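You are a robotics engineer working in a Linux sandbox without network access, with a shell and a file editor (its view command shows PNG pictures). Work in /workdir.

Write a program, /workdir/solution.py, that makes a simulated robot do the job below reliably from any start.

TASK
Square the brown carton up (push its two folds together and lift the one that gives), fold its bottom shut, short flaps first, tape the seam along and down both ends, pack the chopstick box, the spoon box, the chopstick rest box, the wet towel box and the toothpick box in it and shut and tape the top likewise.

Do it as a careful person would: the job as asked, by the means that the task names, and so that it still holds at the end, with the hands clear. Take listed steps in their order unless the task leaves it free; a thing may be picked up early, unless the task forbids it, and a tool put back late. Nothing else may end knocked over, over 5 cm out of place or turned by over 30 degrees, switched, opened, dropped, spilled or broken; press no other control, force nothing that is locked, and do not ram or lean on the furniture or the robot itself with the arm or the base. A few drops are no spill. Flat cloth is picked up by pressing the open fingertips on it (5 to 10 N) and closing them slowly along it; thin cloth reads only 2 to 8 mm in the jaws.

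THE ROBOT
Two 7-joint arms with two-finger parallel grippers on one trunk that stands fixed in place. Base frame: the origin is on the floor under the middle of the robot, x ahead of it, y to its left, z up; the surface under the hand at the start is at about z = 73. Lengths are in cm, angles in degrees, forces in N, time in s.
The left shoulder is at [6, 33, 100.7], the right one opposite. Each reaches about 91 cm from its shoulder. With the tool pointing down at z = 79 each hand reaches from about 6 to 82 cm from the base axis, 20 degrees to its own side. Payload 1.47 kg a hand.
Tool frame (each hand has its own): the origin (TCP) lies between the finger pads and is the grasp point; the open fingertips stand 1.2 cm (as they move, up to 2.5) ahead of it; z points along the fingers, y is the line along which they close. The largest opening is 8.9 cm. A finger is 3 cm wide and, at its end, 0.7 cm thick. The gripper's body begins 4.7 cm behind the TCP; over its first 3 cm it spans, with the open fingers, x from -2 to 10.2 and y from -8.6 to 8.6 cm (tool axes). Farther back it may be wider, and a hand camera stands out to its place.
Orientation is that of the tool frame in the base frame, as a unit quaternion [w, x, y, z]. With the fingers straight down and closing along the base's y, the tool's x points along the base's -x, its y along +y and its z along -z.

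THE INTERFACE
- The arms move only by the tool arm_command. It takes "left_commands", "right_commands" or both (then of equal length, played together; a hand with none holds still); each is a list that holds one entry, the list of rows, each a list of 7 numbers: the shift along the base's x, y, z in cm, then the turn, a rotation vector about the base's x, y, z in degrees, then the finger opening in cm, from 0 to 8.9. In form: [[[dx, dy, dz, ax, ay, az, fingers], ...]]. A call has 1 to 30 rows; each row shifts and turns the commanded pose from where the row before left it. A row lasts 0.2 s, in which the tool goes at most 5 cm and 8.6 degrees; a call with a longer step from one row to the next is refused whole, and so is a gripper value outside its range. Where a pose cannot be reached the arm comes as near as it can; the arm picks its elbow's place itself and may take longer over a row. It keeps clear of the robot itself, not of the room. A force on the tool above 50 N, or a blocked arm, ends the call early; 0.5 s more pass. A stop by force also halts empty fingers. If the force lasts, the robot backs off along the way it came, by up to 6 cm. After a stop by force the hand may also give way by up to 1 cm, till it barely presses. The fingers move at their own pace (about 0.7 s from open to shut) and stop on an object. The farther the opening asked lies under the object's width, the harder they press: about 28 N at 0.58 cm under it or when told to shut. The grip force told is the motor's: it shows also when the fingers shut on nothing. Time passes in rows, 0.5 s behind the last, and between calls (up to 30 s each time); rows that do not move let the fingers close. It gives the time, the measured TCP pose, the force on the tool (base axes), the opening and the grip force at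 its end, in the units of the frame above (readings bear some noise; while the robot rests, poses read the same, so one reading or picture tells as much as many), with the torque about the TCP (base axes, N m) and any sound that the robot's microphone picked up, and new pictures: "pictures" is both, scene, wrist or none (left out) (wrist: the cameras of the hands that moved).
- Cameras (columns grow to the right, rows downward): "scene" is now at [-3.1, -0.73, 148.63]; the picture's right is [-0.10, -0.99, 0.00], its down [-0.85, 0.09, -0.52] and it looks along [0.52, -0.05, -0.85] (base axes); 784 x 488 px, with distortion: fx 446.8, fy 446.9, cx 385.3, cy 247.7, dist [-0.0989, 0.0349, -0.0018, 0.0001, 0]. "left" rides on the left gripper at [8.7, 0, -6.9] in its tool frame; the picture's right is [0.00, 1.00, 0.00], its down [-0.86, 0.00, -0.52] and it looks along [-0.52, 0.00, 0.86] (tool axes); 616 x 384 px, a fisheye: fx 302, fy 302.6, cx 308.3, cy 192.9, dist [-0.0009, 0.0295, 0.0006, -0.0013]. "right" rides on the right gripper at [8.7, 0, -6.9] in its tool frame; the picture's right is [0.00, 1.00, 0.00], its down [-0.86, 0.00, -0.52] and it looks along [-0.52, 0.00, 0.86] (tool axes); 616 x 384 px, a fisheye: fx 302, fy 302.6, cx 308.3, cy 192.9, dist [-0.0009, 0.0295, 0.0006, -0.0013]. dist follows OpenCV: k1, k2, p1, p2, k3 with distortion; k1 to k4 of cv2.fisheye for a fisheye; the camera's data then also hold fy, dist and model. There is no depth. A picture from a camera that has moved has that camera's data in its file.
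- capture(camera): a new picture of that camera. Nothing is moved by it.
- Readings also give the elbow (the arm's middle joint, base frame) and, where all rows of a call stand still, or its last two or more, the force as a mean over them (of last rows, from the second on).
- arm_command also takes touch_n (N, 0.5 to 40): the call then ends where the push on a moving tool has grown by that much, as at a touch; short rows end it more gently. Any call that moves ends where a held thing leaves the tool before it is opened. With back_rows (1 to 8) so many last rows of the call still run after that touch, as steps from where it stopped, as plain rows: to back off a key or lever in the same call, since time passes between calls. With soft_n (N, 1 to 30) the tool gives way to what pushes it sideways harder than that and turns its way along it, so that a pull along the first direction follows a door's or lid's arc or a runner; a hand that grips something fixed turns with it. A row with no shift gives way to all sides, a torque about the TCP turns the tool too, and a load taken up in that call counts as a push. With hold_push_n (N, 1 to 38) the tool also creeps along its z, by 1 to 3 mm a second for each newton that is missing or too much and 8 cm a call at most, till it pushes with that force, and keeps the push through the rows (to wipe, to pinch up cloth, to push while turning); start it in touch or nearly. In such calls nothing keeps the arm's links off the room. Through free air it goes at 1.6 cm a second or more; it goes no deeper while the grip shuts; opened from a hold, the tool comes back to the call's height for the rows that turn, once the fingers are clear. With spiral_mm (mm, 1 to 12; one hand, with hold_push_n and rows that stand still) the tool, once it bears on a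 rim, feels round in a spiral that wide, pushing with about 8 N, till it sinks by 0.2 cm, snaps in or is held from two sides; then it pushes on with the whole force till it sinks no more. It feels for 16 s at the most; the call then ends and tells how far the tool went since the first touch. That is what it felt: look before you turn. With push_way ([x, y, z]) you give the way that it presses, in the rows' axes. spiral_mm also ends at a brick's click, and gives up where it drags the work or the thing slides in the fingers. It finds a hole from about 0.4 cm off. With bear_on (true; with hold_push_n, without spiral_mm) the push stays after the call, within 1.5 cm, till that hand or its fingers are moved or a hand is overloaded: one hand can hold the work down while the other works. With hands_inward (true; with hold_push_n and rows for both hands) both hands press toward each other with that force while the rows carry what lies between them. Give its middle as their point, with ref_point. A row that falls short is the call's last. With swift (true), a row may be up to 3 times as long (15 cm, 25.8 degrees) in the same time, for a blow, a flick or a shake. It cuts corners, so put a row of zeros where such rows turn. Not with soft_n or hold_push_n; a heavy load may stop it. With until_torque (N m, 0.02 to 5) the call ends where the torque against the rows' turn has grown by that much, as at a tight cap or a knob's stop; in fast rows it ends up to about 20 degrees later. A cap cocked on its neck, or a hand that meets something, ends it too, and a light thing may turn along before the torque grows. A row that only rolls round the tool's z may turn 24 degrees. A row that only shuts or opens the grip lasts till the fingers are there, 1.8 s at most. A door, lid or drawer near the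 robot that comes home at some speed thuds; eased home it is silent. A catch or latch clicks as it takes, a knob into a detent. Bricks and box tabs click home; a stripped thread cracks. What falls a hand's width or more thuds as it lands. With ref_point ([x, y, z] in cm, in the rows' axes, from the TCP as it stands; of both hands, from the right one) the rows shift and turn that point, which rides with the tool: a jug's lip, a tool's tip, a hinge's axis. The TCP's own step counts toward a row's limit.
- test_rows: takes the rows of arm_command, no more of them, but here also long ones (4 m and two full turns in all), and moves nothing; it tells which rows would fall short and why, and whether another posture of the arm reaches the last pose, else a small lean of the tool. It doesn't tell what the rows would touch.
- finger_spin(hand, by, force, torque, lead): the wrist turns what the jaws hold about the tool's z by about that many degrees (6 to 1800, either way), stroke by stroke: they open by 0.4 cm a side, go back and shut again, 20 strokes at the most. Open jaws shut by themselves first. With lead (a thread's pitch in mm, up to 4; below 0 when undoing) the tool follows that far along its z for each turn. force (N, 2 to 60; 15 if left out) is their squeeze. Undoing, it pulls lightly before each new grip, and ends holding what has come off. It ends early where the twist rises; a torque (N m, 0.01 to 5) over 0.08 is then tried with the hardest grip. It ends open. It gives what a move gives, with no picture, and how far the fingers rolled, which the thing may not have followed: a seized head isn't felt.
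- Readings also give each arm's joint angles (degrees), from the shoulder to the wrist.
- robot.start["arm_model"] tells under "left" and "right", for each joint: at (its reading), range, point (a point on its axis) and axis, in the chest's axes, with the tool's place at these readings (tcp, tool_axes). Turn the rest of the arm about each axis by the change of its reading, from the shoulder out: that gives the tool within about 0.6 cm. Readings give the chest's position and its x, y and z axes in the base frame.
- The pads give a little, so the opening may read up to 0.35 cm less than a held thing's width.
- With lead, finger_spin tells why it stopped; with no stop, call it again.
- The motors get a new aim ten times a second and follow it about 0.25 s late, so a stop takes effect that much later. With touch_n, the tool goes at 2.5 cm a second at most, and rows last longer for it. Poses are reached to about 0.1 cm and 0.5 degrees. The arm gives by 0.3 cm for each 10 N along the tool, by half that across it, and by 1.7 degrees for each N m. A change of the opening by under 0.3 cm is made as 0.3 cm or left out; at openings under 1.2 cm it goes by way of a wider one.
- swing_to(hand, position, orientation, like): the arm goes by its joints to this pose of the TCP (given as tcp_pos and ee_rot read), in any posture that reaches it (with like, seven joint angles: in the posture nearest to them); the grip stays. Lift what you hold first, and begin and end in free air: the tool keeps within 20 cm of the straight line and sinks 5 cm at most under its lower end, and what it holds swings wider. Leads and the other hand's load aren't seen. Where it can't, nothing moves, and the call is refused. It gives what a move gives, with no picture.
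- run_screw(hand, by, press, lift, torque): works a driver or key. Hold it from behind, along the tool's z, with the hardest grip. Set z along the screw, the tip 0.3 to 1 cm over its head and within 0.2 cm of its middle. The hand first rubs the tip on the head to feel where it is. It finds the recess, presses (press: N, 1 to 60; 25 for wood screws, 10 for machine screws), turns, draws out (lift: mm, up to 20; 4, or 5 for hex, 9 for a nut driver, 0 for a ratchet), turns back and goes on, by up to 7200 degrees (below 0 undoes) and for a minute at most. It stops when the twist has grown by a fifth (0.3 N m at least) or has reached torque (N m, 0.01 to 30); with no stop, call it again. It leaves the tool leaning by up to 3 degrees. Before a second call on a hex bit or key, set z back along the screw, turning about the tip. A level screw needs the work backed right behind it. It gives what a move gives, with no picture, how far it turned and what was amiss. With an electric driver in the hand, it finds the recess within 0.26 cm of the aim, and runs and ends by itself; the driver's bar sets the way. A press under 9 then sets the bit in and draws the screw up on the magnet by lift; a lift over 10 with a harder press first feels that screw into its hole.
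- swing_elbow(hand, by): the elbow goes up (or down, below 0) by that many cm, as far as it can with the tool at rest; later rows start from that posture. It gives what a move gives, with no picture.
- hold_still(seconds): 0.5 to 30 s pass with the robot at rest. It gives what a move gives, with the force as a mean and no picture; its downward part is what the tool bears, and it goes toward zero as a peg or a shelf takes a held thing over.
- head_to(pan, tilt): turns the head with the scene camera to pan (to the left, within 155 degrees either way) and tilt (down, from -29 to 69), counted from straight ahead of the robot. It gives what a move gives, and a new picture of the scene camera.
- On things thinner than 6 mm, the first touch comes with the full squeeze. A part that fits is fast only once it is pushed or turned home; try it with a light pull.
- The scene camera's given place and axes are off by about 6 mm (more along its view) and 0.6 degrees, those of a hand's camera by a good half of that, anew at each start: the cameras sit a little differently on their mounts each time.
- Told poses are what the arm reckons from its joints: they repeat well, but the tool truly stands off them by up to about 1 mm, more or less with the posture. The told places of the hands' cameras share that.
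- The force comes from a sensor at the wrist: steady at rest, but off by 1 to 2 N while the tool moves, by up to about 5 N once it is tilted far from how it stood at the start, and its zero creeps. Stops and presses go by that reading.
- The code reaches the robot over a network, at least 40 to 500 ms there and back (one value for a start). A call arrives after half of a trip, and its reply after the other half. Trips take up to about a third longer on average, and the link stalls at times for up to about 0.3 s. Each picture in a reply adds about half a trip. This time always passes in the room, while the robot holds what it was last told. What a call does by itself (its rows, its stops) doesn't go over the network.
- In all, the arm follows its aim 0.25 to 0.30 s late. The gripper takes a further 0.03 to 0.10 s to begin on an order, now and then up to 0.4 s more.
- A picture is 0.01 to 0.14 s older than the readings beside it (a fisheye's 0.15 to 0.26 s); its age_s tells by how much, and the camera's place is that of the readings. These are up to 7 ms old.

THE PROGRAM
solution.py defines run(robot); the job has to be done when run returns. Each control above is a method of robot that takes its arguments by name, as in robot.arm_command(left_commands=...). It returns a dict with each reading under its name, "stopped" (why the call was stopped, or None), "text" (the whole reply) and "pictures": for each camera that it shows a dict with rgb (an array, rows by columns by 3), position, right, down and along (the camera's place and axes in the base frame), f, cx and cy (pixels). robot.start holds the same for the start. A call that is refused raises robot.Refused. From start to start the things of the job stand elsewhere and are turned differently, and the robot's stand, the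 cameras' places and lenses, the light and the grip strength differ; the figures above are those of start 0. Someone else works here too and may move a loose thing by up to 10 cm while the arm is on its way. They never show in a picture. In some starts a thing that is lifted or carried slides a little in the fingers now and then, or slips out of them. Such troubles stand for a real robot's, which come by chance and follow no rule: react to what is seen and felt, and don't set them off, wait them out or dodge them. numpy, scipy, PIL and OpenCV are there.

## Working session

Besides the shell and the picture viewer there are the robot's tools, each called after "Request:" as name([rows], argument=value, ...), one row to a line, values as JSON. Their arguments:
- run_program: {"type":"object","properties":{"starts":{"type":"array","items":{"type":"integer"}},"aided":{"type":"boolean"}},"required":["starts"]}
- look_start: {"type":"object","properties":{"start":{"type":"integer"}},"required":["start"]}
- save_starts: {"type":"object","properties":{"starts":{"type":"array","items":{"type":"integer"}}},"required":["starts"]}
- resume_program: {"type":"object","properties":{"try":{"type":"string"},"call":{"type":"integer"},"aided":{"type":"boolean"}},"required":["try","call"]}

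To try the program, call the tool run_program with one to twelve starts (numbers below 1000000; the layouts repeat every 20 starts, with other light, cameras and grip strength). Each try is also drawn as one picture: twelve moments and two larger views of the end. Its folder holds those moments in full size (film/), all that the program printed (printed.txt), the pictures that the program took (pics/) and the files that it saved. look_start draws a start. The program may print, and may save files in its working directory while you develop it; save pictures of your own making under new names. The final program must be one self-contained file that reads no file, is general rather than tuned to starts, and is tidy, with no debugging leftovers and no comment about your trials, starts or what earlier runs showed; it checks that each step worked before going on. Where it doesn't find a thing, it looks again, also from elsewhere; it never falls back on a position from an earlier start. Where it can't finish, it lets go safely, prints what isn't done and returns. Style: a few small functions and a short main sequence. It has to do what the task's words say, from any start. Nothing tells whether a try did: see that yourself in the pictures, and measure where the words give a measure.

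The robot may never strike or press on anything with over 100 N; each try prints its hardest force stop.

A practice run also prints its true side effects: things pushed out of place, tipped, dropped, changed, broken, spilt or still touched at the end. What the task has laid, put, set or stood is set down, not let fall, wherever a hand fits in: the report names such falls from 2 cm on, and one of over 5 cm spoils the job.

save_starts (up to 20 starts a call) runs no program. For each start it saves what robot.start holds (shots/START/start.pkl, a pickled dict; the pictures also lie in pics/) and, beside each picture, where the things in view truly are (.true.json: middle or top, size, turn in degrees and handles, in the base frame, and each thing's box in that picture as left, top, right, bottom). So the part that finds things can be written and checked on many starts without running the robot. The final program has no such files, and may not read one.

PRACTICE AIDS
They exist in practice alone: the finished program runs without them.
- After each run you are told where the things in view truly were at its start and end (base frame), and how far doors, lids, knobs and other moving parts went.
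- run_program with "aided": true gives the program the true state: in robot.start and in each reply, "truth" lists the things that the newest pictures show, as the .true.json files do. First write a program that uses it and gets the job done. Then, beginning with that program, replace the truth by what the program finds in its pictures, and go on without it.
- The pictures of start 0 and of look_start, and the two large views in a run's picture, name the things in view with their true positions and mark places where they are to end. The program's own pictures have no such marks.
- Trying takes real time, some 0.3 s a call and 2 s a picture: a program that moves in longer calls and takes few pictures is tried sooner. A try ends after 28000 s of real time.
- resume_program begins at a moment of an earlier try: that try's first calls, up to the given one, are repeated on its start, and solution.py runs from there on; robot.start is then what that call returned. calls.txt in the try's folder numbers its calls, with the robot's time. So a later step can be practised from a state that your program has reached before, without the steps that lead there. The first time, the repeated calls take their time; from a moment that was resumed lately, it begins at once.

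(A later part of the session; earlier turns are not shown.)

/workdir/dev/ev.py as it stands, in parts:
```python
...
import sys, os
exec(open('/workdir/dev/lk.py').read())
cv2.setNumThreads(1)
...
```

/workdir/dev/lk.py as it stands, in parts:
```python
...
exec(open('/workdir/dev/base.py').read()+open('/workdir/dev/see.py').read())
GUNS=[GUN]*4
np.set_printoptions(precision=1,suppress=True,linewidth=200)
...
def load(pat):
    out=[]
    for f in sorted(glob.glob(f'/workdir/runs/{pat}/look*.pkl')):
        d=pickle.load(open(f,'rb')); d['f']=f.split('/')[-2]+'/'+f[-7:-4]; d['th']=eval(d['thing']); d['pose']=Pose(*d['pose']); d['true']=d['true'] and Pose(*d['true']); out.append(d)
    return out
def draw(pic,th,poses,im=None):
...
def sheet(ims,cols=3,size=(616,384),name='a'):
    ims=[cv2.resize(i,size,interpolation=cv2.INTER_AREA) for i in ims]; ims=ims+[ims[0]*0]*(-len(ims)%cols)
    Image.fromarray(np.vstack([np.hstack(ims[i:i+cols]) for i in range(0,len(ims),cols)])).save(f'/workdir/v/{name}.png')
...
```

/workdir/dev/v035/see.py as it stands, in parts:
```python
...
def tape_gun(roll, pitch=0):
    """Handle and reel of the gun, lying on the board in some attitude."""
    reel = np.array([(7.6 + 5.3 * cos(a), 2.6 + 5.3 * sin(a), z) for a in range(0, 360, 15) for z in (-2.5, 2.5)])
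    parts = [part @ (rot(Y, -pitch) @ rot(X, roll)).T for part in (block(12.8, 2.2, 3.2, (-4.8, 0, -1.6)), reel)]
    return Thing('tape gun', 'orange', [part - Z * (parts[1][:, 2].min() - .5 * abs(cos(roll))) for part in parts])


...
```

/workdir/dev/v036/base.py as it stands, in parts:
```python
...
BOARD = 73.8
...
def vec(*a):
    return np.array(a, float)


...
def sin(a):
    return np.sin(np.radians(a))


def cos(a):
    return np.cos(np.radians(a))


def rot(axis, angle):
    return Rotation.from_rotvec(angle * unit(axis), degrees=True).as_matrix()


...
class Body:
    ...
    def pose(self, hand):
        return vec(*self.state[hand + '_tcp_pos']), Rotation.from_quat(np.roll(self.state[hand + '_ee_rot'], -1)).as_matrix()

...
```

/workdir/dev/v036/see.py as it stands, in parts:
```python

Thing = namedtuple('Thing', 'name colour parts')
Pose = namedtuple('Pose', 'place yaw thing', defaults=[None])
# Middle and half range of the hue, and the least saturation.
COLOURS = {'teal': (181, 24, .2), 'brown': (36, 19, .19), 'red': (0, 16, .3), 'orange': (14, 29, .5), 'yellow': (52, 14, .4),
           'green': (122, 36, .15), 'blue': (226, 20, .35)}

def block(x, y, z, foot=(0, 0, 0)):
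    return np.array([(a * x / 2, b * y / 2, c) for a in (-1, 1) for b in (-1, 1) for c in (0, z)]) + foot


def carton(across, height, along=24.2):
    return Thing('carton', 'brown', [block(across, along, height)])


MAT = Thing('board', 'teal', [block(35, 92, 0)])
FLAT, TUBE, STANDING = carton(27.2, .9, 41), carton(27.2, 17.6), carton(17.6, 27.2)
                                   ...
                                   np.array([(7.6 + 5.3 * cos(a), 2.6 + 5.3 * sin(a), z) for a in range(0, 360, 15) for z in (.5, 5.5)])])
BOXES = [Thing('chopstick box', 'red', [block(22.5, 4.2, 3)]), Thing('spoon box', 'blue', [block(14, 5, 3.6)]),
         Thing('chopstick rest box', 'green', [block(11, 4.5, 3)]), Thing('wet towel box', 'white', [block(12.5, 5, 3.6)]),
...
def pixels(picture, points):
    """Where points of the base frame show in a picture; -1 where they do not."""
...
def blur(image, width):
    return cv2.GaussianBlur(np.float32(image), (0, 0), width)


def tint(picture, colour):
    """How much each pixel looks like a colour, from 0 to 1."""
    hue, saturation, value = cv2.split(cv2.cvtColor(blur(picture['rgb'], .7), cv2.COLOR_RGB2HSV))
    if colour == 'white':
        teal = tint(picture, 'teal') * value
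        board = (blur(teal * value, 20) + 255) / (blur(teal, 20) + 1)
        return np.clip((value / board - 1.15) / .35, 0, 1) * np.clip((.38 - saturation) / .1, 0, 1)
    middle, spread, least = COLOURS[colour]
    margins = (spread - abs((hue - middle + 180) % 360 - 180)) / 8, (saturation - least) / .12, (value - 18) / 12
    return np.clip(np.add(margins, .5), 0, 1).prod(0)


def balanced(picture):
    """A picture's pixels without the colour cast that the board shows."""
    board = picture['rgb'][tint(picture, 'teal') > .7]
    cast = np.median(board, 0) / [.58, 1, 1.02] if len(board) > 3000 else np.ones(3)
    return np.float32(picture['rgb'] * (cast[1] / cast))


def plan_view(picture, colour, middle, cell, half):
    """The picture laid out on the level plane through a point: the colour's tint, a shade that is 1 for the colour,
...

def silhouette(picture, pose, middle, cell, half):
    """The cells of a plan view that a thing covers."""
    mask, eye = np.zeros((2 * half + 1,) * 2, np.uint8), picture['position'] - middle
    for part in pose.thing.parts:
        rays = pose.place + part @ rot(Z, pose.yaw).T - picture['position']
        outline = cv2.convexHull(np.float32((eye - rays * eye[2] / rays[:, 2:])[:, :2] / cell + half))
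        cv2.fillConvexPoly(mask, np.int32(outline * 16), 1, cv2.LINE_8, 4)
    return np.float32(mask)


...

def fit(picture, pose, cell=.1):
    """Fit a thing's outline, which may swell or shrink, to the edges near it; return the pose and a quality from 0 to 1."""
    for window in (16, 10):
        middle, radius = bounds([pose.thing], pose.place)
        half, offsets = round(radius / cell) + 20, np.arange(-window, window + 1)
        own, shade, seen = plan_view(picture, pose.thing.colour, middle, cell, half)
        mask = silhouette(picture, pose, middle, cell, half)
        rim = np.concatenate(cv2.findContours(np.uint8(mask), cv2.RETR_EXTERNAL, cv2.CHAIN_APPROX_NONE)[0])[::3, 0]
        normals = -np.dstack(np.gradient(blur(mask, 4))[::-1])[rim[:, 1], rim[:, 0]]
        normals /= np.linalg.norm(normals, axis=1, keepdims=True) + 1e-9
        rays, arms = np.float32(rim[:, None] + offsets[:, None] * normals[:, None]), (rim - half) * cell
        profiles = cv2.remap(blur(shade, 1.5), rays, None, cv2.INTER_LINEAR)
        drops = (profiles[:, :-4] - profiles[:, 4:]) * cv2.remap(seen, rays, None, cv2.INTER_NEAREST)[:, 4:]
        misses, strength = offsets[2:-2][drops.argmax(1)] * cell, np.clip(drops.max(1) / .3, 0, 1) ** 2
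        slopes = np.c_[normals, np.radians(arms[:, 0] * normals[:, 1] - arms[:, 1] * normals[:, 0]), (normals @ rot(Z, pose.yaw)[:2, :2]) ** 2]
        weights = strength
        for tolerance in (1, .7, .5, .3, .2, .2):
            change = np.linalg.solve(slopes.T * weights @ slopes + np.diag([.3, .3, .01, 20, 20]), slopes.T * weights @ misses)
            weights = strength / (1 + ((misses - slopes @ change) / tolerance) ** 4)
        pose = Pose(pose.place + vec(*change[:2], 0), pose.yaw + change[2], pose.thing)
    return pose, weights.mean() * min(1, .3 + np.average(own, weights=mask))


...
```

```bash
cd /workdir/dev; python3 - <<'E'
import re
s=open('see.py').read()
s=s.replace("Thing = namedtuple('Thing', 'name colour parts')","Thing = namedtuple('Thing', 'name colour parts paints', defaults=[()])")
s=s.replace("""'orange': (14, 29, .5), 'yellow': (52, 14, .4),
           'green'""","""'orange': (14, 29, .5), 'amber': (33, 14, .48),
           'yellow': (52, 14, .4), 'green'""")
a=s.index("MAT = Thing"); b=s.index("BOXES = [")
s=s[:a]+'''def tape_gun(roll, pitch, shown):
    """The gun lying in some attitude; of its parts those are listed that show then, the topmost last."""
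    def drum(x, y, radius, *faces):
        return np.array([(x + radius * cos(a), y + radius * sin(a), z) for a in range(0, 360, 15) for z in faces])

    turn = (rot(Y, -pitch) @ rot(X, roll)).T
    parts = {'handle': ('red', block(12.8, 2.2, 3.2, (-4.8, 0, -1.6))), 'reel': ('amber', drum(7.6, 2.6, 5.3, -2.5, 2.5)),
             'hub': ('red', drum(7.6, 2.6, 3.6, 2.5 * cos(roll))), 'roller': ('amber', drum(18.25, -3.35, 1.3, -2.5, 3)),
             'plate': ('grey', vec((.3, -1.3, -2.8), (.3, 3.7, -2.8), (10, 4.5, -2.8), (20, -2.5, -2.8), (18, -4, -2.8)))}
    floor = min((part @ turn)[:, 2].min() for _, part in parts.values()) - .2 * cos(roll) ** 2
    paints, parts = zip(*(parts[name] for name in shown.split()))
    return Thing('tape gun', 'orange', [part @ turn - Z * floor for part in parts], paints)


MAT = Thing('board', 'teal', [block(35, 92, 0)])
FLAT, TUBE, STANDING = carton(27.2, .9, 41), carton(27.2, 17.6), carton(17.6, 27.2)
HALF_SHUT, LYING, SHUT = carton(17.6, 18.7), carton(18.7, 17.6), carton(17.6, 10.3)
GUN, GUN_OVER = tape_gun(0, 0, 'handle reel hub'), tape_gun(180, 0, 'handle reel hub plate')
GUN_ON_REEL, GUN_ON_ROLLER = tape_gun(-90, 17, 'handle reel roller'), tape_gun(90, -6, 'handle roller reel')
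'''+s[b:]
a=s.index("def silhouette"); b=s.index("def fit(")
s=s[:a]+'''def silhouette(picture, pose, middle, cell, half, paint=None):
    """The cells of a plan view that a thing covers, or in which it shows one of its paints."""
    mask, eye = np.zeros((2 * half + 1,) * 2, np.uint8), picture['position'] - middle
    for part, own in zip(pose.thing.parts, pose.thing.paints or [paint]):
        rays = pose.place + part @ rot(Z, pose.yaw).T - picture['position']
        outline = cv2.convexHull(np.float32((eye - rays * eye[2] / rays[:, 2:])[:, :2] / cell + half))
        cv2.fillConvexPoly(mask, np.int32(outline * 16), int(paint in (None, own)), cv2.LINE_8, 4)
    return np.float32(mask)


def bounds(pose):
    """The point above a thing's place at the height of its top, and a radius that holds its silhouette."""
    points = np.concatenate(pose.thing.parts)
    return pose.place + Z * points[:, 2].max(), 1.3 * np.linalg.norm(points, axis=1).max()


def match(picture, around, span=(14, 14), turns=range(-30, 31, 5), cell=.5):
    """The pose within a span and some turns of a guess at which a thing stands out best, and its score."""
    middle, radius = bounds(around)
    half, steps, scores = round(radius / cell) + 9, np.int32(np.divide(span, cell)), []
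    for paint in COLOURS.keys() & around.thing.paints or [around.thing.colour]:
        own, shade, seen = plan_view(picture, paint, middle, cell, half + steps)
        for turn in turns:
            mask = silhouette(picture, around._replace(yaw=around.yaw + turn), middle, cell, half, paint)
            edge = mask - blur(mask, 3)
            fill = cv2.matchTemplate(own, mask, cv2.TM_CCORR) / mask.sum()
            scores.append(cv2.matchTemplate((shade - .5) * seen, edge, cv2.TM_CCORR) / (edge * mask).sum() * np.clip(.3 + fill, 0, 1))
    scores = np.reshape(scores, (-1, len(turns), *fill.shape)).mean(0)
    best, row, column = np.unravel_index(scores.argmax(), scores.shape)
    return Pose(around.place + vec(*([column, row] - steps), 0) * cell, around.yaw + turns[best], around.thing), scores.max()


'''+s[b:]
s=s.replace("bounds([pose.thing], pose.place)","bounds(pose)")
open('see.py','w').write(s)
E
cat > /tmp/t.py <<'E'
exec(open('/workdir/dev/lk.py').read().replace('GUNS=[GUN]*4','GUNS=[GUN,GUN_OVER,GUN_ON_REEL,GUN_ON_ROLLER]'))
for g in GUNS: print([ (p[:,2].min().round(1),p[:,2].max().round(1)) for p in g.parts])
L=lambda r,k: pickle.load(open(f'/workdir/runs/{r}/look{k:03d}.pkl','rb'))
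ims=[]
for r,ks,c in (('036_start29',(21,22,23),(40,-25)),('035_start21',(25,26,27),(66,-24)),('035_start29',(22,23,24),(40,-25)),('036_start21',(2,3,4),(66,-24))):
    for k in ks:
        d=L(r,k); pic=dict(d['picture']); pic['rgb']=balanced(pic); t=time.time()
        R=[match(pic,Pose(vec(*c,BOARD),0,g),(26,36),range(-160,200,10)) for g in GUNS]
        R2=[match(pic,p,(5,5),range(-12,13,3)) for p,_ in R]
        b=max(R2,key=lambda x:x[1])
        print(r,k,[round(float(x[1]),2) for x in R],[round(float(x[1]),2) for x in R2],b[0].place,b[0].yaw,round(time.time()-t,1))
        ims.append(draw(pic,b[0].thing,[b[0]]))
sheet(ims,3,(540,336))
E
python3 /tmp/t.py
```

```text
[(np.float64(1.4), np.float64(4.6)), (np.float64(0.5), np.float64(5.5)), (np.float64(5.5), np.float64(5.5))]
[(np.float64(1.6), np.float64(4.8)), (np.float64(0.7), np.float64(5.7)), (np.float64(5.7), np.float64(5.7)), (np.float64(6.0), np.float64(6.0))]
[(np.float64(1.2), np.float64(7.1)), (np.float64(0.0), np.float64(10.6)), (np.float64(12.8), np.float64(15.4))]
[(np.float64(5.3), np.float64(8.8)), (np.float64(0.0), np.float64(2.6)), (np.float64(3.1), np.float64(13.6))]
036_start29 21 [0.2, 0.18, 0.31, 0.24] [0.19, 0.2, 0.36, 0.26] [ 50.5 -38.   73.8] 93 1.6
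036_start29 22 [0.14, 0.21, 0.3, 0.29] [0.15, 0.2, 0.37, 0.42] [ 49.  -38.   73.8] 97 1.3
036_start29 23 [0.2, 0.24, 0.37, 0.39] [0.14, 0.24, 0.47, 0.52] [ 49.  -38.   73.8] 90 1.3
035_start21 25 [0.16, 0.26, 0.28, 0.28] [0.18, 0.29, 0.27, 0.27] [ 61.  -38.5  73.8] 157 1.4
035_start21 26 [0.16, 0.34, 0.31, 0.33] [0.17, 0.4, 0.31, 0.31] [ 60.  -39.   73.8] 157 1.3
035_start21 27 [0.15, 0.32, 0.28, 0.3] [0.17, 0.33, 0.29, 0.29] [ 60.  -39.   73.8] 157 1.4
035_start29 22 [0.16, 0.2, 0.38, 0.44] [0.16, 0.21, 0.42, 0.46] [ 27.  -21.5  73.8] -16 1.6
035_start29 23 [0.18, 0.19, 0.33, 0.46] [0.16, 0.15, 0.34, 0.35] [ 28.  -23.   73.8] -10 1.3
035_start29 24 [0.18, 0.18, 0.37, 0.5] [0.17, 0.17, 0.33, 0.47] [ 31.5 -23.5  73.8] -10 1.4
036_start21 2 [0.5, 0.32, 0.33, 0.34] [0.53, 0.31, 0.32, 0.32] [ 62.5 -29.5  73.8] 0 1.6
036_start21 3 [0.33, 0.33, 0.32, 0.29] [0.31, 0.35, 0.31, 0.31] [ 60.5 -27.   73.8] 20 1.4
036_start21 4 [0.33, 0.24, 0.25, 0.22] [0.4, 0.23, 0.3, 0.29] [ 61.  -30.5  73.8] 0 1.4
```

View /workdir/v/a.png

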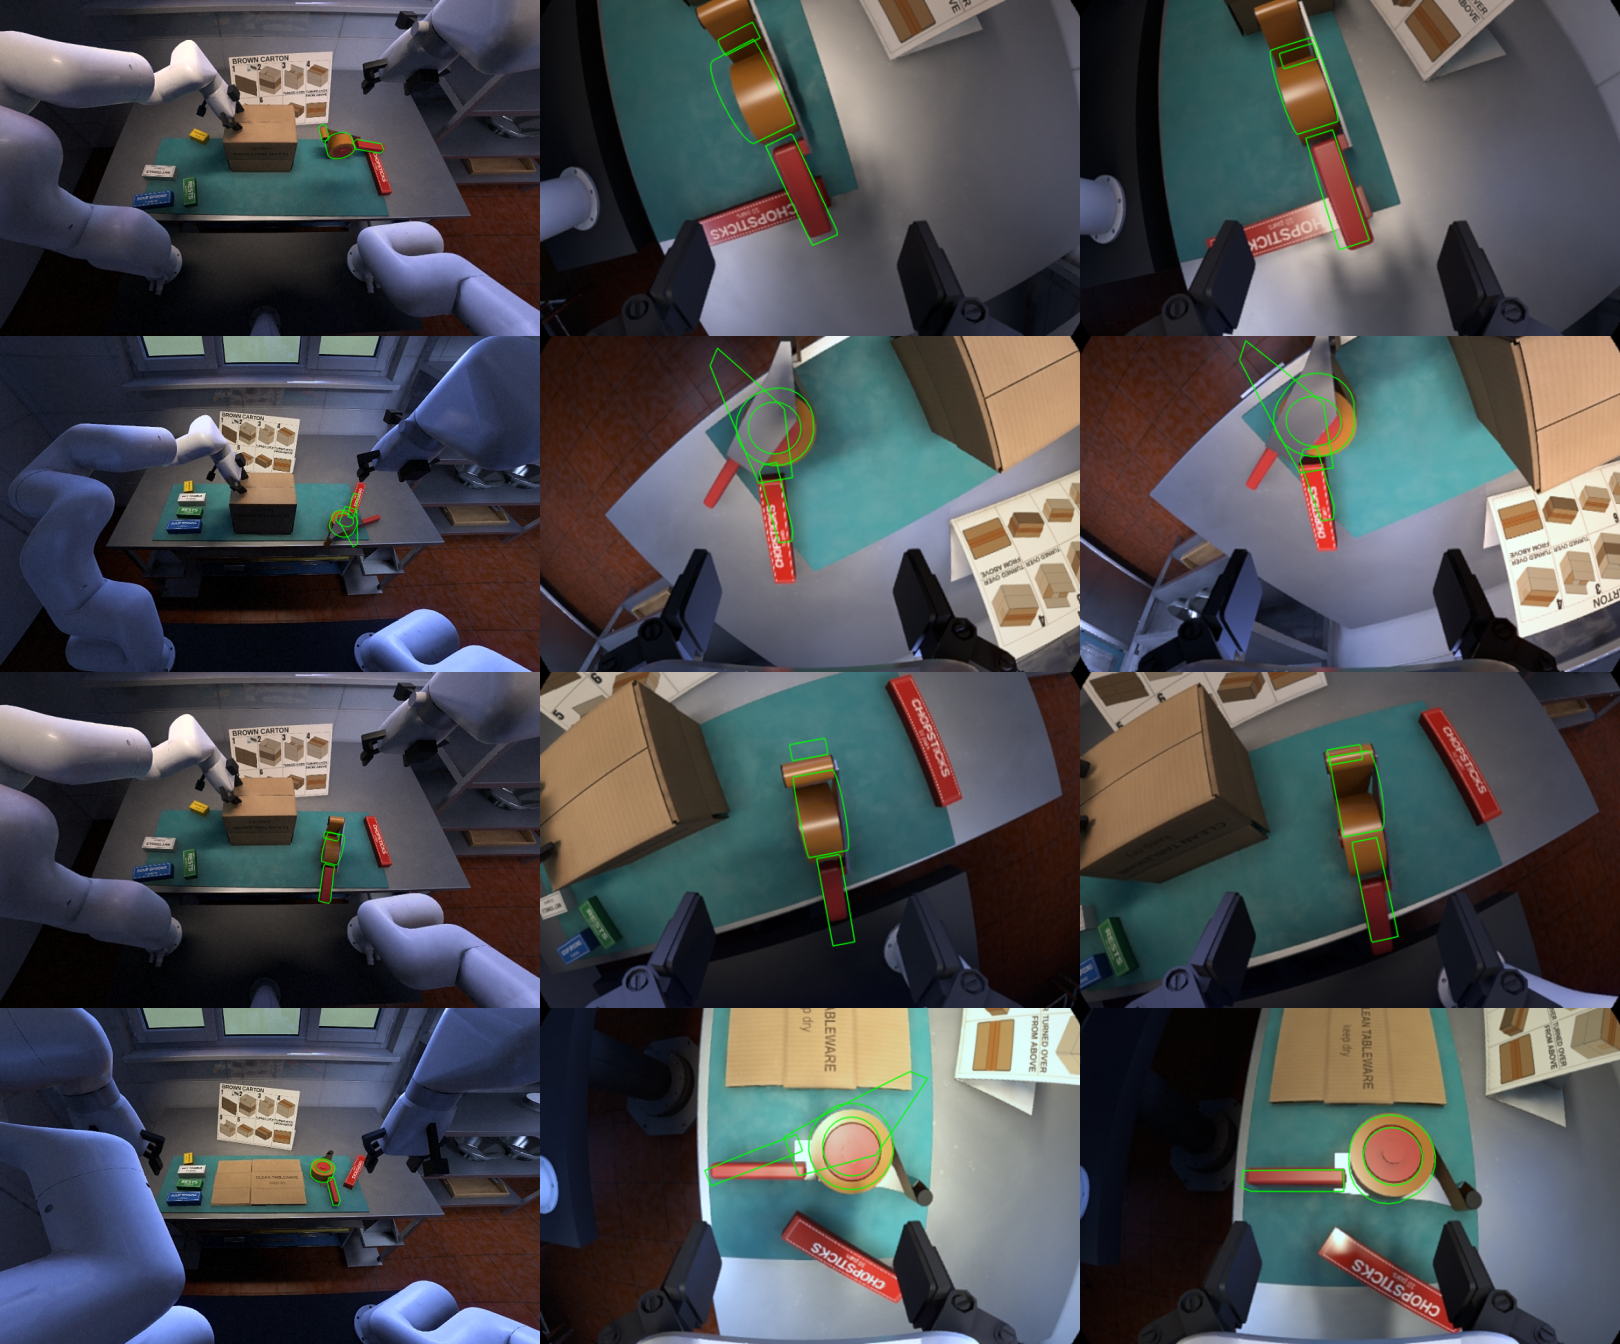

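```bash
cd /workdir/dev; cat > /tmp/t.py <<'E'
exec(open('/workdir/dev/lk.py').read())
def tape_gun(roll, pitch, shown):
    def drum(x, y, radius, *faces):
        return np.array([(x + radius * cos(a), y + radius * sin(a), z) for a in range(0, 360, 15) for z in faces])
    turn = (rot(Y, -pitch) @ rot(X, roll)).T
    parts = {'handle': ('red', block(12.4, 2.2, 3.2, (-4.6, 0, -1.6))), 'reel': ('amber', drum(7.7, 2.6, 5.3, -2.5, 2.5)),
             'hub': ('red', drum(7.7, 2.6, 3.6, 2.5 * cos(roll))), 'roller': ('amber', np.r_[drum(17.8, -3, 1.2, -2.5, 2.7), drum(12.8, 3, .1, -2.5, 2.5)]),
             'plate': ('grey', vec((.3, -1.3, -2.8), (.3, 3.7, -2.8), (9, 4.5, -2.8), (20, -3, -2.8), (18, -4, -2.8)))}
    floor = min((part @ turn)[:, 2].min() for _, part in parts.values()) - .2 * cos(roll) ** 2
    paints, parts = zip(*(parts[name] for name in shown.split()))
    return Thing('tape gun', 'orange', [part @ turn - Z * floor for part in parts], paints)
GUNS=[tape_gun(0, 0, 'handle reel hub'), tape_gun(180, 0, 'handle reel hub plate'),tape_gun(-90, 17, 'handle reel roller'),tape_gun(90, -6, 'handle reel roller')]
COLOURS['amber']=(33,14,.44)
def explain(picture, around, span, turns, cell=.5):
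    middle, radius = bounds(around)
    half, steps, scores = round(radius / cell) + 4, np.int32(np.divide(span, cell)), []
    (red,_,seen),(amber,_,_),(teal,_,_)=[plan_view(picture, c, middle, cell, half + steps) for c in ('red','amber','teal')]
    grey=np.clip(1-red-amber-teal,0,1)
    gains={'red':(red*W[0]-W[1]*teal-W[2]*amber-W[3]*grey)*seen,'amber':(amber*W[4]-W[1]*teal-W[2]*red-W[3]*grey)*seen,'grey':(grey*W[5]-W[1]*(1-grey))*seen}
    for turn in turns:
        pose=around._replace(yaw=around.yaw + turn)
        whole=silhouette(picture,pose,middle,cell,half)
        ring=cv2.dilate(whole,np.ones((7,7)))-cv2.dilate(whole,np.ones((3,3)))
        scores.append(sum(cv2.matchTemplate(gains[p],silhouette(picture,pose,middle,cell,half,p),cv2.TM_CCORR) for p in set(around.thing.paints))-W[6]*cv2.matchTemplate(red+amber,ring,cv2.TM_CCORR))
    scores=np.array(scores)*cell**2*((picture['position'][2]-BOARD-4)/(picture['position'][2]-middle[2]))**2
    best, row, column = np.unravel_index(scores.argmax(), scores.shape)
    return Pose(around.place + vec(*([column, row] - steps), 0) * cell, around.yaw + turns[best], around.thing), scores.max()
W=[1,1.5,1,.5,1.2,.2,.7]
L=lambda r,k: pickle.load(open(f'/workdir/runs/{r}/look{k:03d}.pkl','rb'))
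ims=[]
for r,ks,c in (('036_start29',(21,22,23),(40,-25)),('035_start21',(25,26,27),(66,-24)),('035_start29',(22,23,24),(40,-25)),('036_start21',(2,3,4),(66,-24))):
    for k in ks:
        d=L(r,k); pic=dict(d['picture']); pic['rgb']=balanced(pic); t=time.time()
        R=[explain(pic,Pose(vec(*c,BOARD),0,g),(26,36),range(-160,200,10)) for g in GUNS]
        R2=[explain(pic,p,(5,5),range(-12,13,3)) for p,_ in R]
        b=max(R2,key=lambda x:x[1])
        print(r,k,[round(float(x[1])) for x in R],[round(float(x[1])) for x in R2],b[0].place,b[0].yaw,round(time.time()-t,1))
        ims.append(draw(pic,b[0].thing,[b[0]]))
sheet(ims,3,(540,336))
E
python3 /tmp/t.py
```

```text
036_start29 21 [45, 45, 126, 89] [37, 73, 139, 84] [ 50.5 -38.5  73.8] 90 1.5
036_start29 22 [14, 30, 92, 38] [21, 35, 132, 52] [ 48.5 -37.5  73.8] 90 1.0
036_start29 23 [15, 33, 148, 86] [37, 34, 195, 143] [ 48.5 -36.5  73.8] 90 1.1
035_start21 25 [3, 21, 55, 32] [7, 10, 52, 41] [ 93.5 -14.5  73.8] 119 1.2
035_start21 26 [18, 33, 84, 39] [21, 22, 46, 12] [ 88.  -18.5  73.8] 92 1.0
035_start21 27 [26, 27, 106, 38] [12, 13, 60, 27] [ 89.5 -19.5  73.8] 109 0.9
035_start29 22 [0, 27, 100, 81] [-8, 28, 128, 88] [ 27.5 -22.   73.8] -13 1.2
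035_start29 23 [19, 25, 48, 92] [41, 17, 54, 77] [ 27.5 -23.   73.8] -7 1.0
035_start29 24 [22, 31, 69, 96] [-5, 28, 103, 89] [ 26.5 -22.5  73.8] -10 1.1
036_start21 2 [132, 23, 73, 79] [142, 11, 62, 83] [ 62.5 -29.5  73.8] 0 1.2
036_start21 3 [32, 33, 57, 60] [29, 32, 45, 39] [92.  -2.  73.8] -122 1.1
036_start21 4 [41, 35, 77, 74] [65, 25, 63, 43] [ 61.  -30.5  73.8] 0 1.0
```

View /workdir/v/a.png

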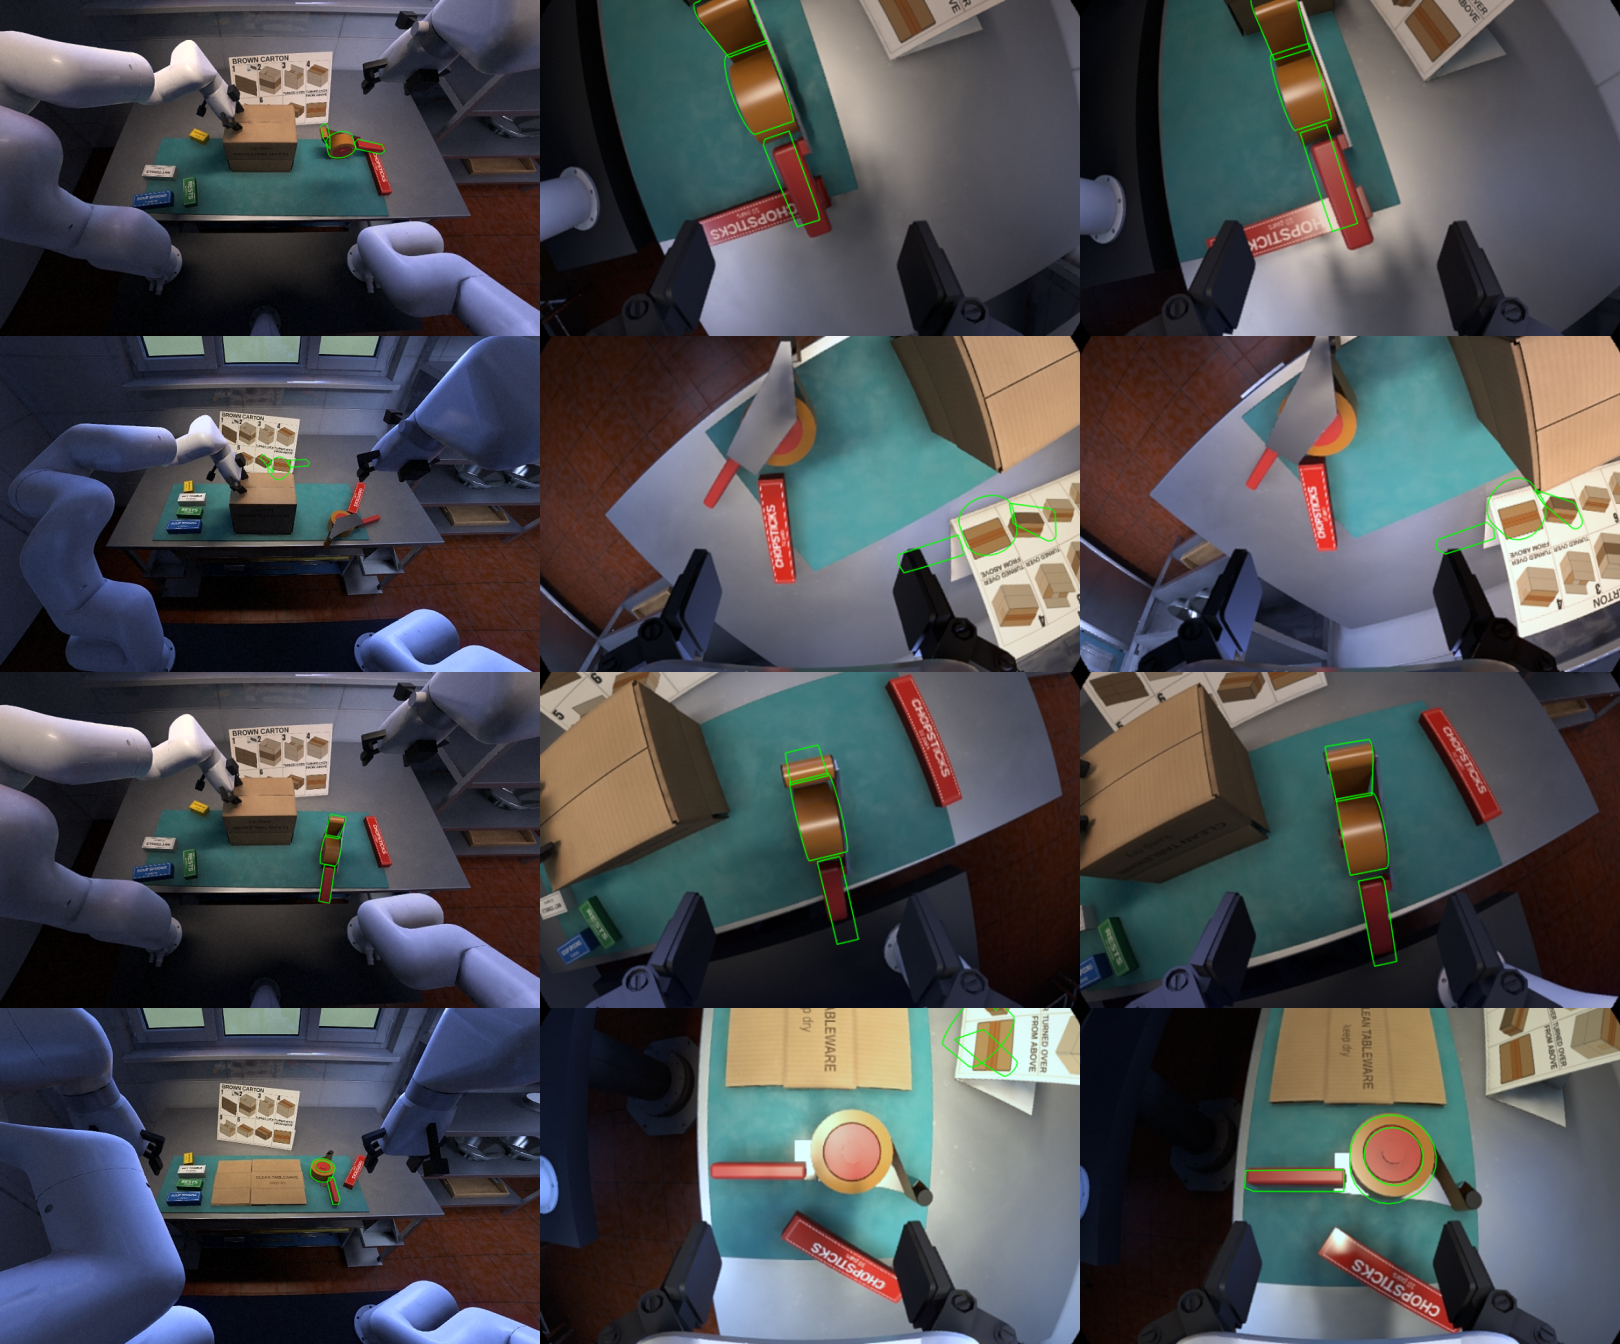

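```bash
cd /workdir; cat > /tmp/r.py <<'E'
exec(open('/workdir/dev/lk.py').read())
def rect(pic,c,yaw,z,half=22,cell=.05):
    n=int(half/cell); g=np.arange(-n,n+1)*cell; m=int(n*.5)
    P=vec(c[0],c[1],z)+(g[None,:,None]*X-g[m:-m,None,None]*Y)@rot(Z,yaw).T
    im=np.uint8(np.clip(cv2.remap(np.float32(pic['rgb']),pixels(pic,P),None,cv2.INTER_LINEAR)*1.1,0,255))
    for k in range(-20,21,2):
        for j in range(-10,11,2): cv2.circle(im,(int(n+k/cell),int(n-m-j/cell)),3 if k%10==0 and j%10==0 else 1,(255,255,0),-1)
    return im
L=lambda r,k: pickle.load(open(f'/workdir/runs/{r}/look{k:03d}.pkl','rb'))
E
cat /tmp/r.py > /tmp/r2.py; cat >> /tmp/r2.py <<'E'
d=L('035_start21',26); c=d['pose'][0]+rot(Z,d['pose'][1])@vec(4+8,4.6,0); print(c)
sheet([rect(L('035_start21',k)['picture'],c,111.3,79.7) for k in (26,27)],1,(880,440))
E
python3 /tmp/r2.py
```

```text
[ 57.7 -42.6  73.8]
```

View /workdir/v/a.png

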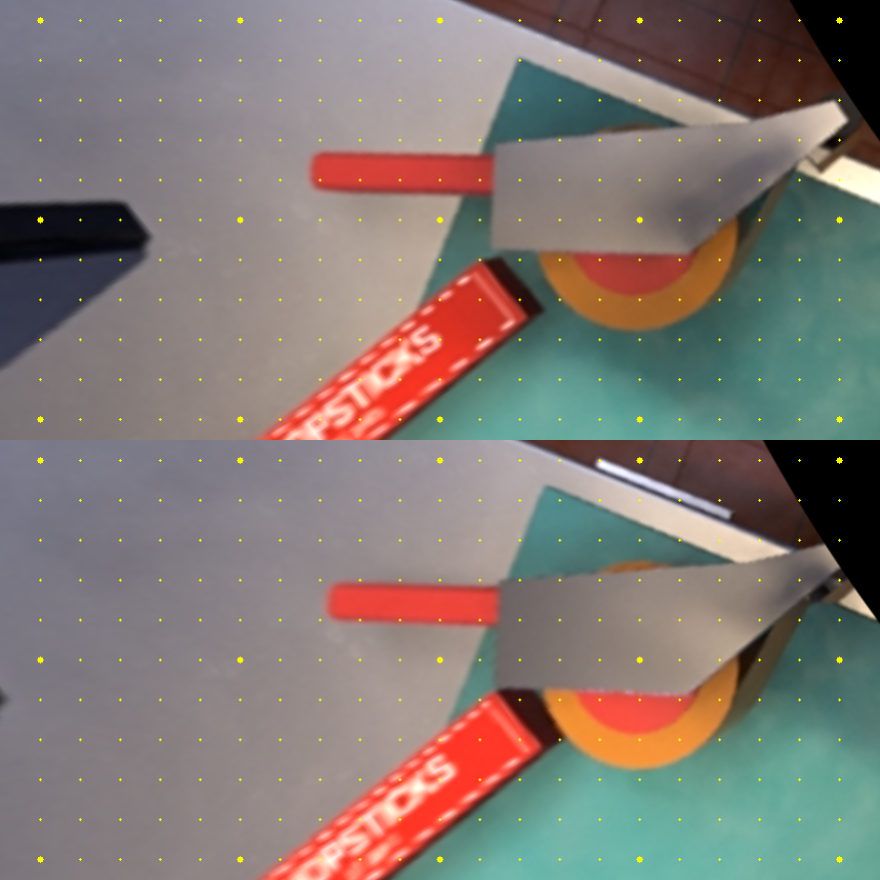

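```bash
cd /workdir/dev; cp v036/see.py see.py; python3 - <<'E'
s=open('see.py').read()
s=s.replace("""'orange': (14, 29, .5), 'yellow': (52, 14, .4),
           'green'""","""'orange': (14, 29, .5), 'amber': (33, 14, .44),
           'yellow': (52, 14, .4), 'green'""")
s=s.replace("""    middle, spread, least = COLOURS[colour]
""","""    if colour in ('other', 'grey'):
        return np.clip(1 - tint(picture, 'red') - tint(picture, 'amber') - (colour == 'grey') * tint(picture, 'teal'), 0, 1)
    middle, spread, least = COLOURS[colour]
""")
open('see.py','w').write(s)
E
cat > /tmp/g.py <<'E'
from functools import cache
def gun_marks(attitude):
    """Groups of points of the gun, with the colour that each group shows from above when the gun lies in some attitude."""
    def ring(radius, angles, *faces):
        return [(7.7 + radius * cos(a), 2.6 + radius * sin(a), z) for a in angles for z in faces]

    roll, pitch, height, *marks = {
        'on its back': (0, 0, 3, ('red', ring(2, range(0, 360, 45), 2.5)), ('amber', ring(4.5, range(0, 360, 20), 2.5))),
        'upside down': (180, 0, 3, ('grey', [(x, y - x / 8, -2.8) for x in (2, 5, 8, 11) for y in (.3, 3)]), ('amber', ring(4.5, range(30, 160, 12), -2.5))),
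        'on its edge': (-90, 17, 5.4, ('amber', ring(5.3, range(190, 330, 20), -1.6, 1.6)), ('amber', [(17, -2, 0), (15, 0, 0)]))}[attitude]
    turn = (rot(Y, -pitch) @ rot(X, roll)).T
    handle, *rest = [np.array(points) @ turn + Z * height for _, points in [('', [(x, 0, 0) for x in range(-10, -1)])] + marks]
    beside = np.r_[handle[::2] + 3.3 * Y, handle[::2] - 3.3 * Y, handle[:2] - 4 * X]
    return [('red', handle), ('other', beside), *zip((colour for colour, _ in marks), rest)]


def spot_gun(pictures, around, cell=.5):
    """The pose and attitude of the gun that fit some pictures best, and their score."""
    @cache
    def layer(colour, height):
        views = [plan_view(picture, colour, around + Z * height, cell, (92, 112)) for picture in pictures]
        return sum(own * seen for own, _, seen in views) / (sum(seen for *_, seen in views) + .1)

    def fill(colour, points):
        return np.mean([layer(colour, z // 2)[40 + y:185 + y, 40 + x:145 + x] for x, y, z in np.int32(np.round(points / cell))], 0)

    found = []
    for attitude in ('on its back', 'upside down', 'on its edge'):
        marks = gun_marks(attitude)
        for yaw in range(-160, 200, 4):
            score = blur(np.prod([.1 + fill(colour, points @ rot(Z, yaw).T) for colour, points in marks], 0), 1)
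            row, column = np.unravel_index(score.argmax(), score.shape)
            found.append((score.max(), attitude, Pose(around + vec(column - 52, row - 72, 0) * cell, yaw, GUN)))
    return found
E
cat /tmp/r.py /tmp/g.py > /tmp/t.py; cat >> /tmp/t.py <<'E'
for r,ks,c in (('036_start29',(21,22,23),(40,-25)),('035_start21',(25,26,27),(66,-24)),('035_start29',(22,23,24),(40,-25)),('036_start21',(2,3,4),(66,-24)),('036_start31',(2,3,4),(41,-17))):
    P=[{**p,'rgb':balanced(p)} for p in (L(r,k)['picture'] for k in ks)]
    for sel in ([0],[1],[2],[0,1],[0,1,2]):
        t=time.time(); F=spot_gun([P[i] for i in sel],vec(*c,BOARD))
        B=[max((f for f in F if f[1]==a),key=lambda f:f[0]) for a in ('on its back', 'upside down', 'on its edge')]; b=max(B,key=lambda f:f[0])
        print(r,sel,[round(float(x[0]),2) for x in B],b[1],b[2].place[:2],b[2].yaw,round(time.time()-t,1))
E
python3 /tmp/t.py
```

```text
036_start29 [0] [0.36, 0.15, 0.48] on its edge [ 51.5 -38.5] 92 0.9
036_start29 [1] [0.14, 0.12, 0.68] on its edge [ 49.5 -38. ] 96 0.6
036_start29 [2] [0.15, 0.18, 0.87] on its edge [ 49.5 -37.5] 96 0.5
036_start29 [0, 1] [0.2, 0.14, 0.49] on its edge [ 49.5 -39. ] 92 1.1
036_start29 [0, 1, 2] [0.19, 0.14, 0.67] on its edge [ 49.5 -38.5] 92 1.6
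035_start21 [0] [0.13, 0.82, 0.27] upside down [ 55. -41.] 108 0.7
035_start21 [1] [0.13, 0.85, 0.11] upside down [ 54.5 -41.5] 112 0.5
035_start21 [2] [0.13, 0.86, 0.14] upside down [ 54.5 -41.5] 108 0.5
035_start21 [0, 1] [0.13, 0.82, 0.2] upside down [ 55. -41.] 108 1.0
035_start21 [0, 1, 2] [0.14, 0.9, 0.15] upside down [ 54.5 -41.5] 108 1.4
035_start29 [0] [0.16, 0.22, 0.87] on its edge [ 28.5 -22. ] -12 0.7
035_start29 [1] [0.1, 0.21, 0.47] on its edge [ 26.5 -22.5] -12 0.5
035_start29 [2] [0.09, 0.16, 0.85] on its edge [ 27.5 -22.5] -12 0.5
035_start29 [0, 1] [0.11, 0.18, 0.71] on its edge [ 28.  -22.5] -8 1.1
035_start29 [0, 1, 2] [0.12, 0.19, 0.82] on its edge [ 28.  -22.5] -8 1.2
036_start21 [0] [0.91, 0.19, 0.21] on its back [ 62.5 -29.5] 0 0.6
036_start21 [1] [0.36, 0.36, 0.07] upside down [ 60.5 -27.5] 20 0.5
036_start21 [2] [0.72, 0.17, 0.16] on its back [ 61. -30.] 0 0.5
036_start21 [0, 1] [0.56, 0.24, 0.17] on its back [ 62. -30.] 0 1.0
036_start21 [0, 1, 2] [0.66, 0.23, 0.17] on its back [ 61.5 -30. ] 0 1.4
036_start31 [0] [0.82, 0.13, 0.28] on its back [ 35.5 -23.5] 0 0.7
036_start31 [1] [0.72, 0.23, 0.15] on its back [ 36.5 -23. ] 0 0.5
036_start31 [2] [0.77, 0.24, 0.34] on its back [ 36.5 -23.5] 0 0.5
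036_start31 [0, 1] [0.83, 0.2, 0.28] on its back [ 36. -23.] 0 1.0
036_start31 [0, 1, 2] [0.88, 0.22, 0.28] on its back [ 36.5 -23.5] 0 1.4
```

```bash
cd /workdir; cat /tmp/r.py > /tmp/r2.py; cat >> /tmp/r2.py <<'E'
D=[d for d in load('036_start36') if d['thing']=='BOXES[3]'][:3]
ims=[]
for d in D:
    pic={**d['picture'],'rgb':balanced(d['picture'])}
    ims.append(draw(pic,d['th'],[d['pose'],d['true']]))
for d in D:
    pic={**d['picture'],'rgb':balanced(d['picture'])}
    ims.append(np.uint8(np.dstack([tint(pic,'white')*255]*3)))
sheet(ims,3,(540,336))
E
python3 /tmp/r2.py; grep -h -E 'find( again)? BOXES' runs/03[56]_start*/printed.txt | awk '{k=$2" "$3; if($3=="again") k=k" "$4; for(i=1;i<=NF;i++) if($i=="q") a[k]=a[k]" "$(i+1)} END{for(k in a) print k":"a[k]}' | sort
```

```text
find BOXES[0]: 0.59 0.49 0.57 0.48 0.54 0.45 0.47 0.59 0.50 0.50 0.42 0.51 0.57 0.51 0.45 0.47 0.47
find BOXES[1]: 0.61 0.69 0.33 0.63 0.38 0.50 0.70 0.54 0.59 0.65 0.56 0.54 0.53 0.58 0.47 0.63 0.52 0.68 0.33
find BOXES[2]: 0.61 0.63 0.62 0.62 0.61 0.61 0.56 0.58 0.43 0.59 0.62 0.56 0.59 0.59 0.62 0.61 0.56 0.67 0.64 0.59 0.64 0.65 0.56 0.59 0.59
find BOXES[3]: 0.50 0.49 0.29 0.51 0.49 0.44 0.44 0.44 0.44 0.44 0.44 0.56 0.40 0.60 0.56 0.44 0.56 0.52 0.54 0.29 0.60 0.45
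find BOXES[4]: 0.48 0.52 0.47 0.48 0.51 0.53 0.50 0.48 0.63 0.55 0.53 0.55 0.64 0.50 0.47
find again BOXES[0]: 0.12 0.36 0.35 0.46
find again BOXES[1]: 0.46 0.43 0.33 0.50
find again BOXES[2]: 0.32 0.31
find again BOXES[3]: 0.42 0.28 0.69 0.68 0.68 0.68 0.68 0.69 0.62 0.67 0.42 0.45 0.51
```

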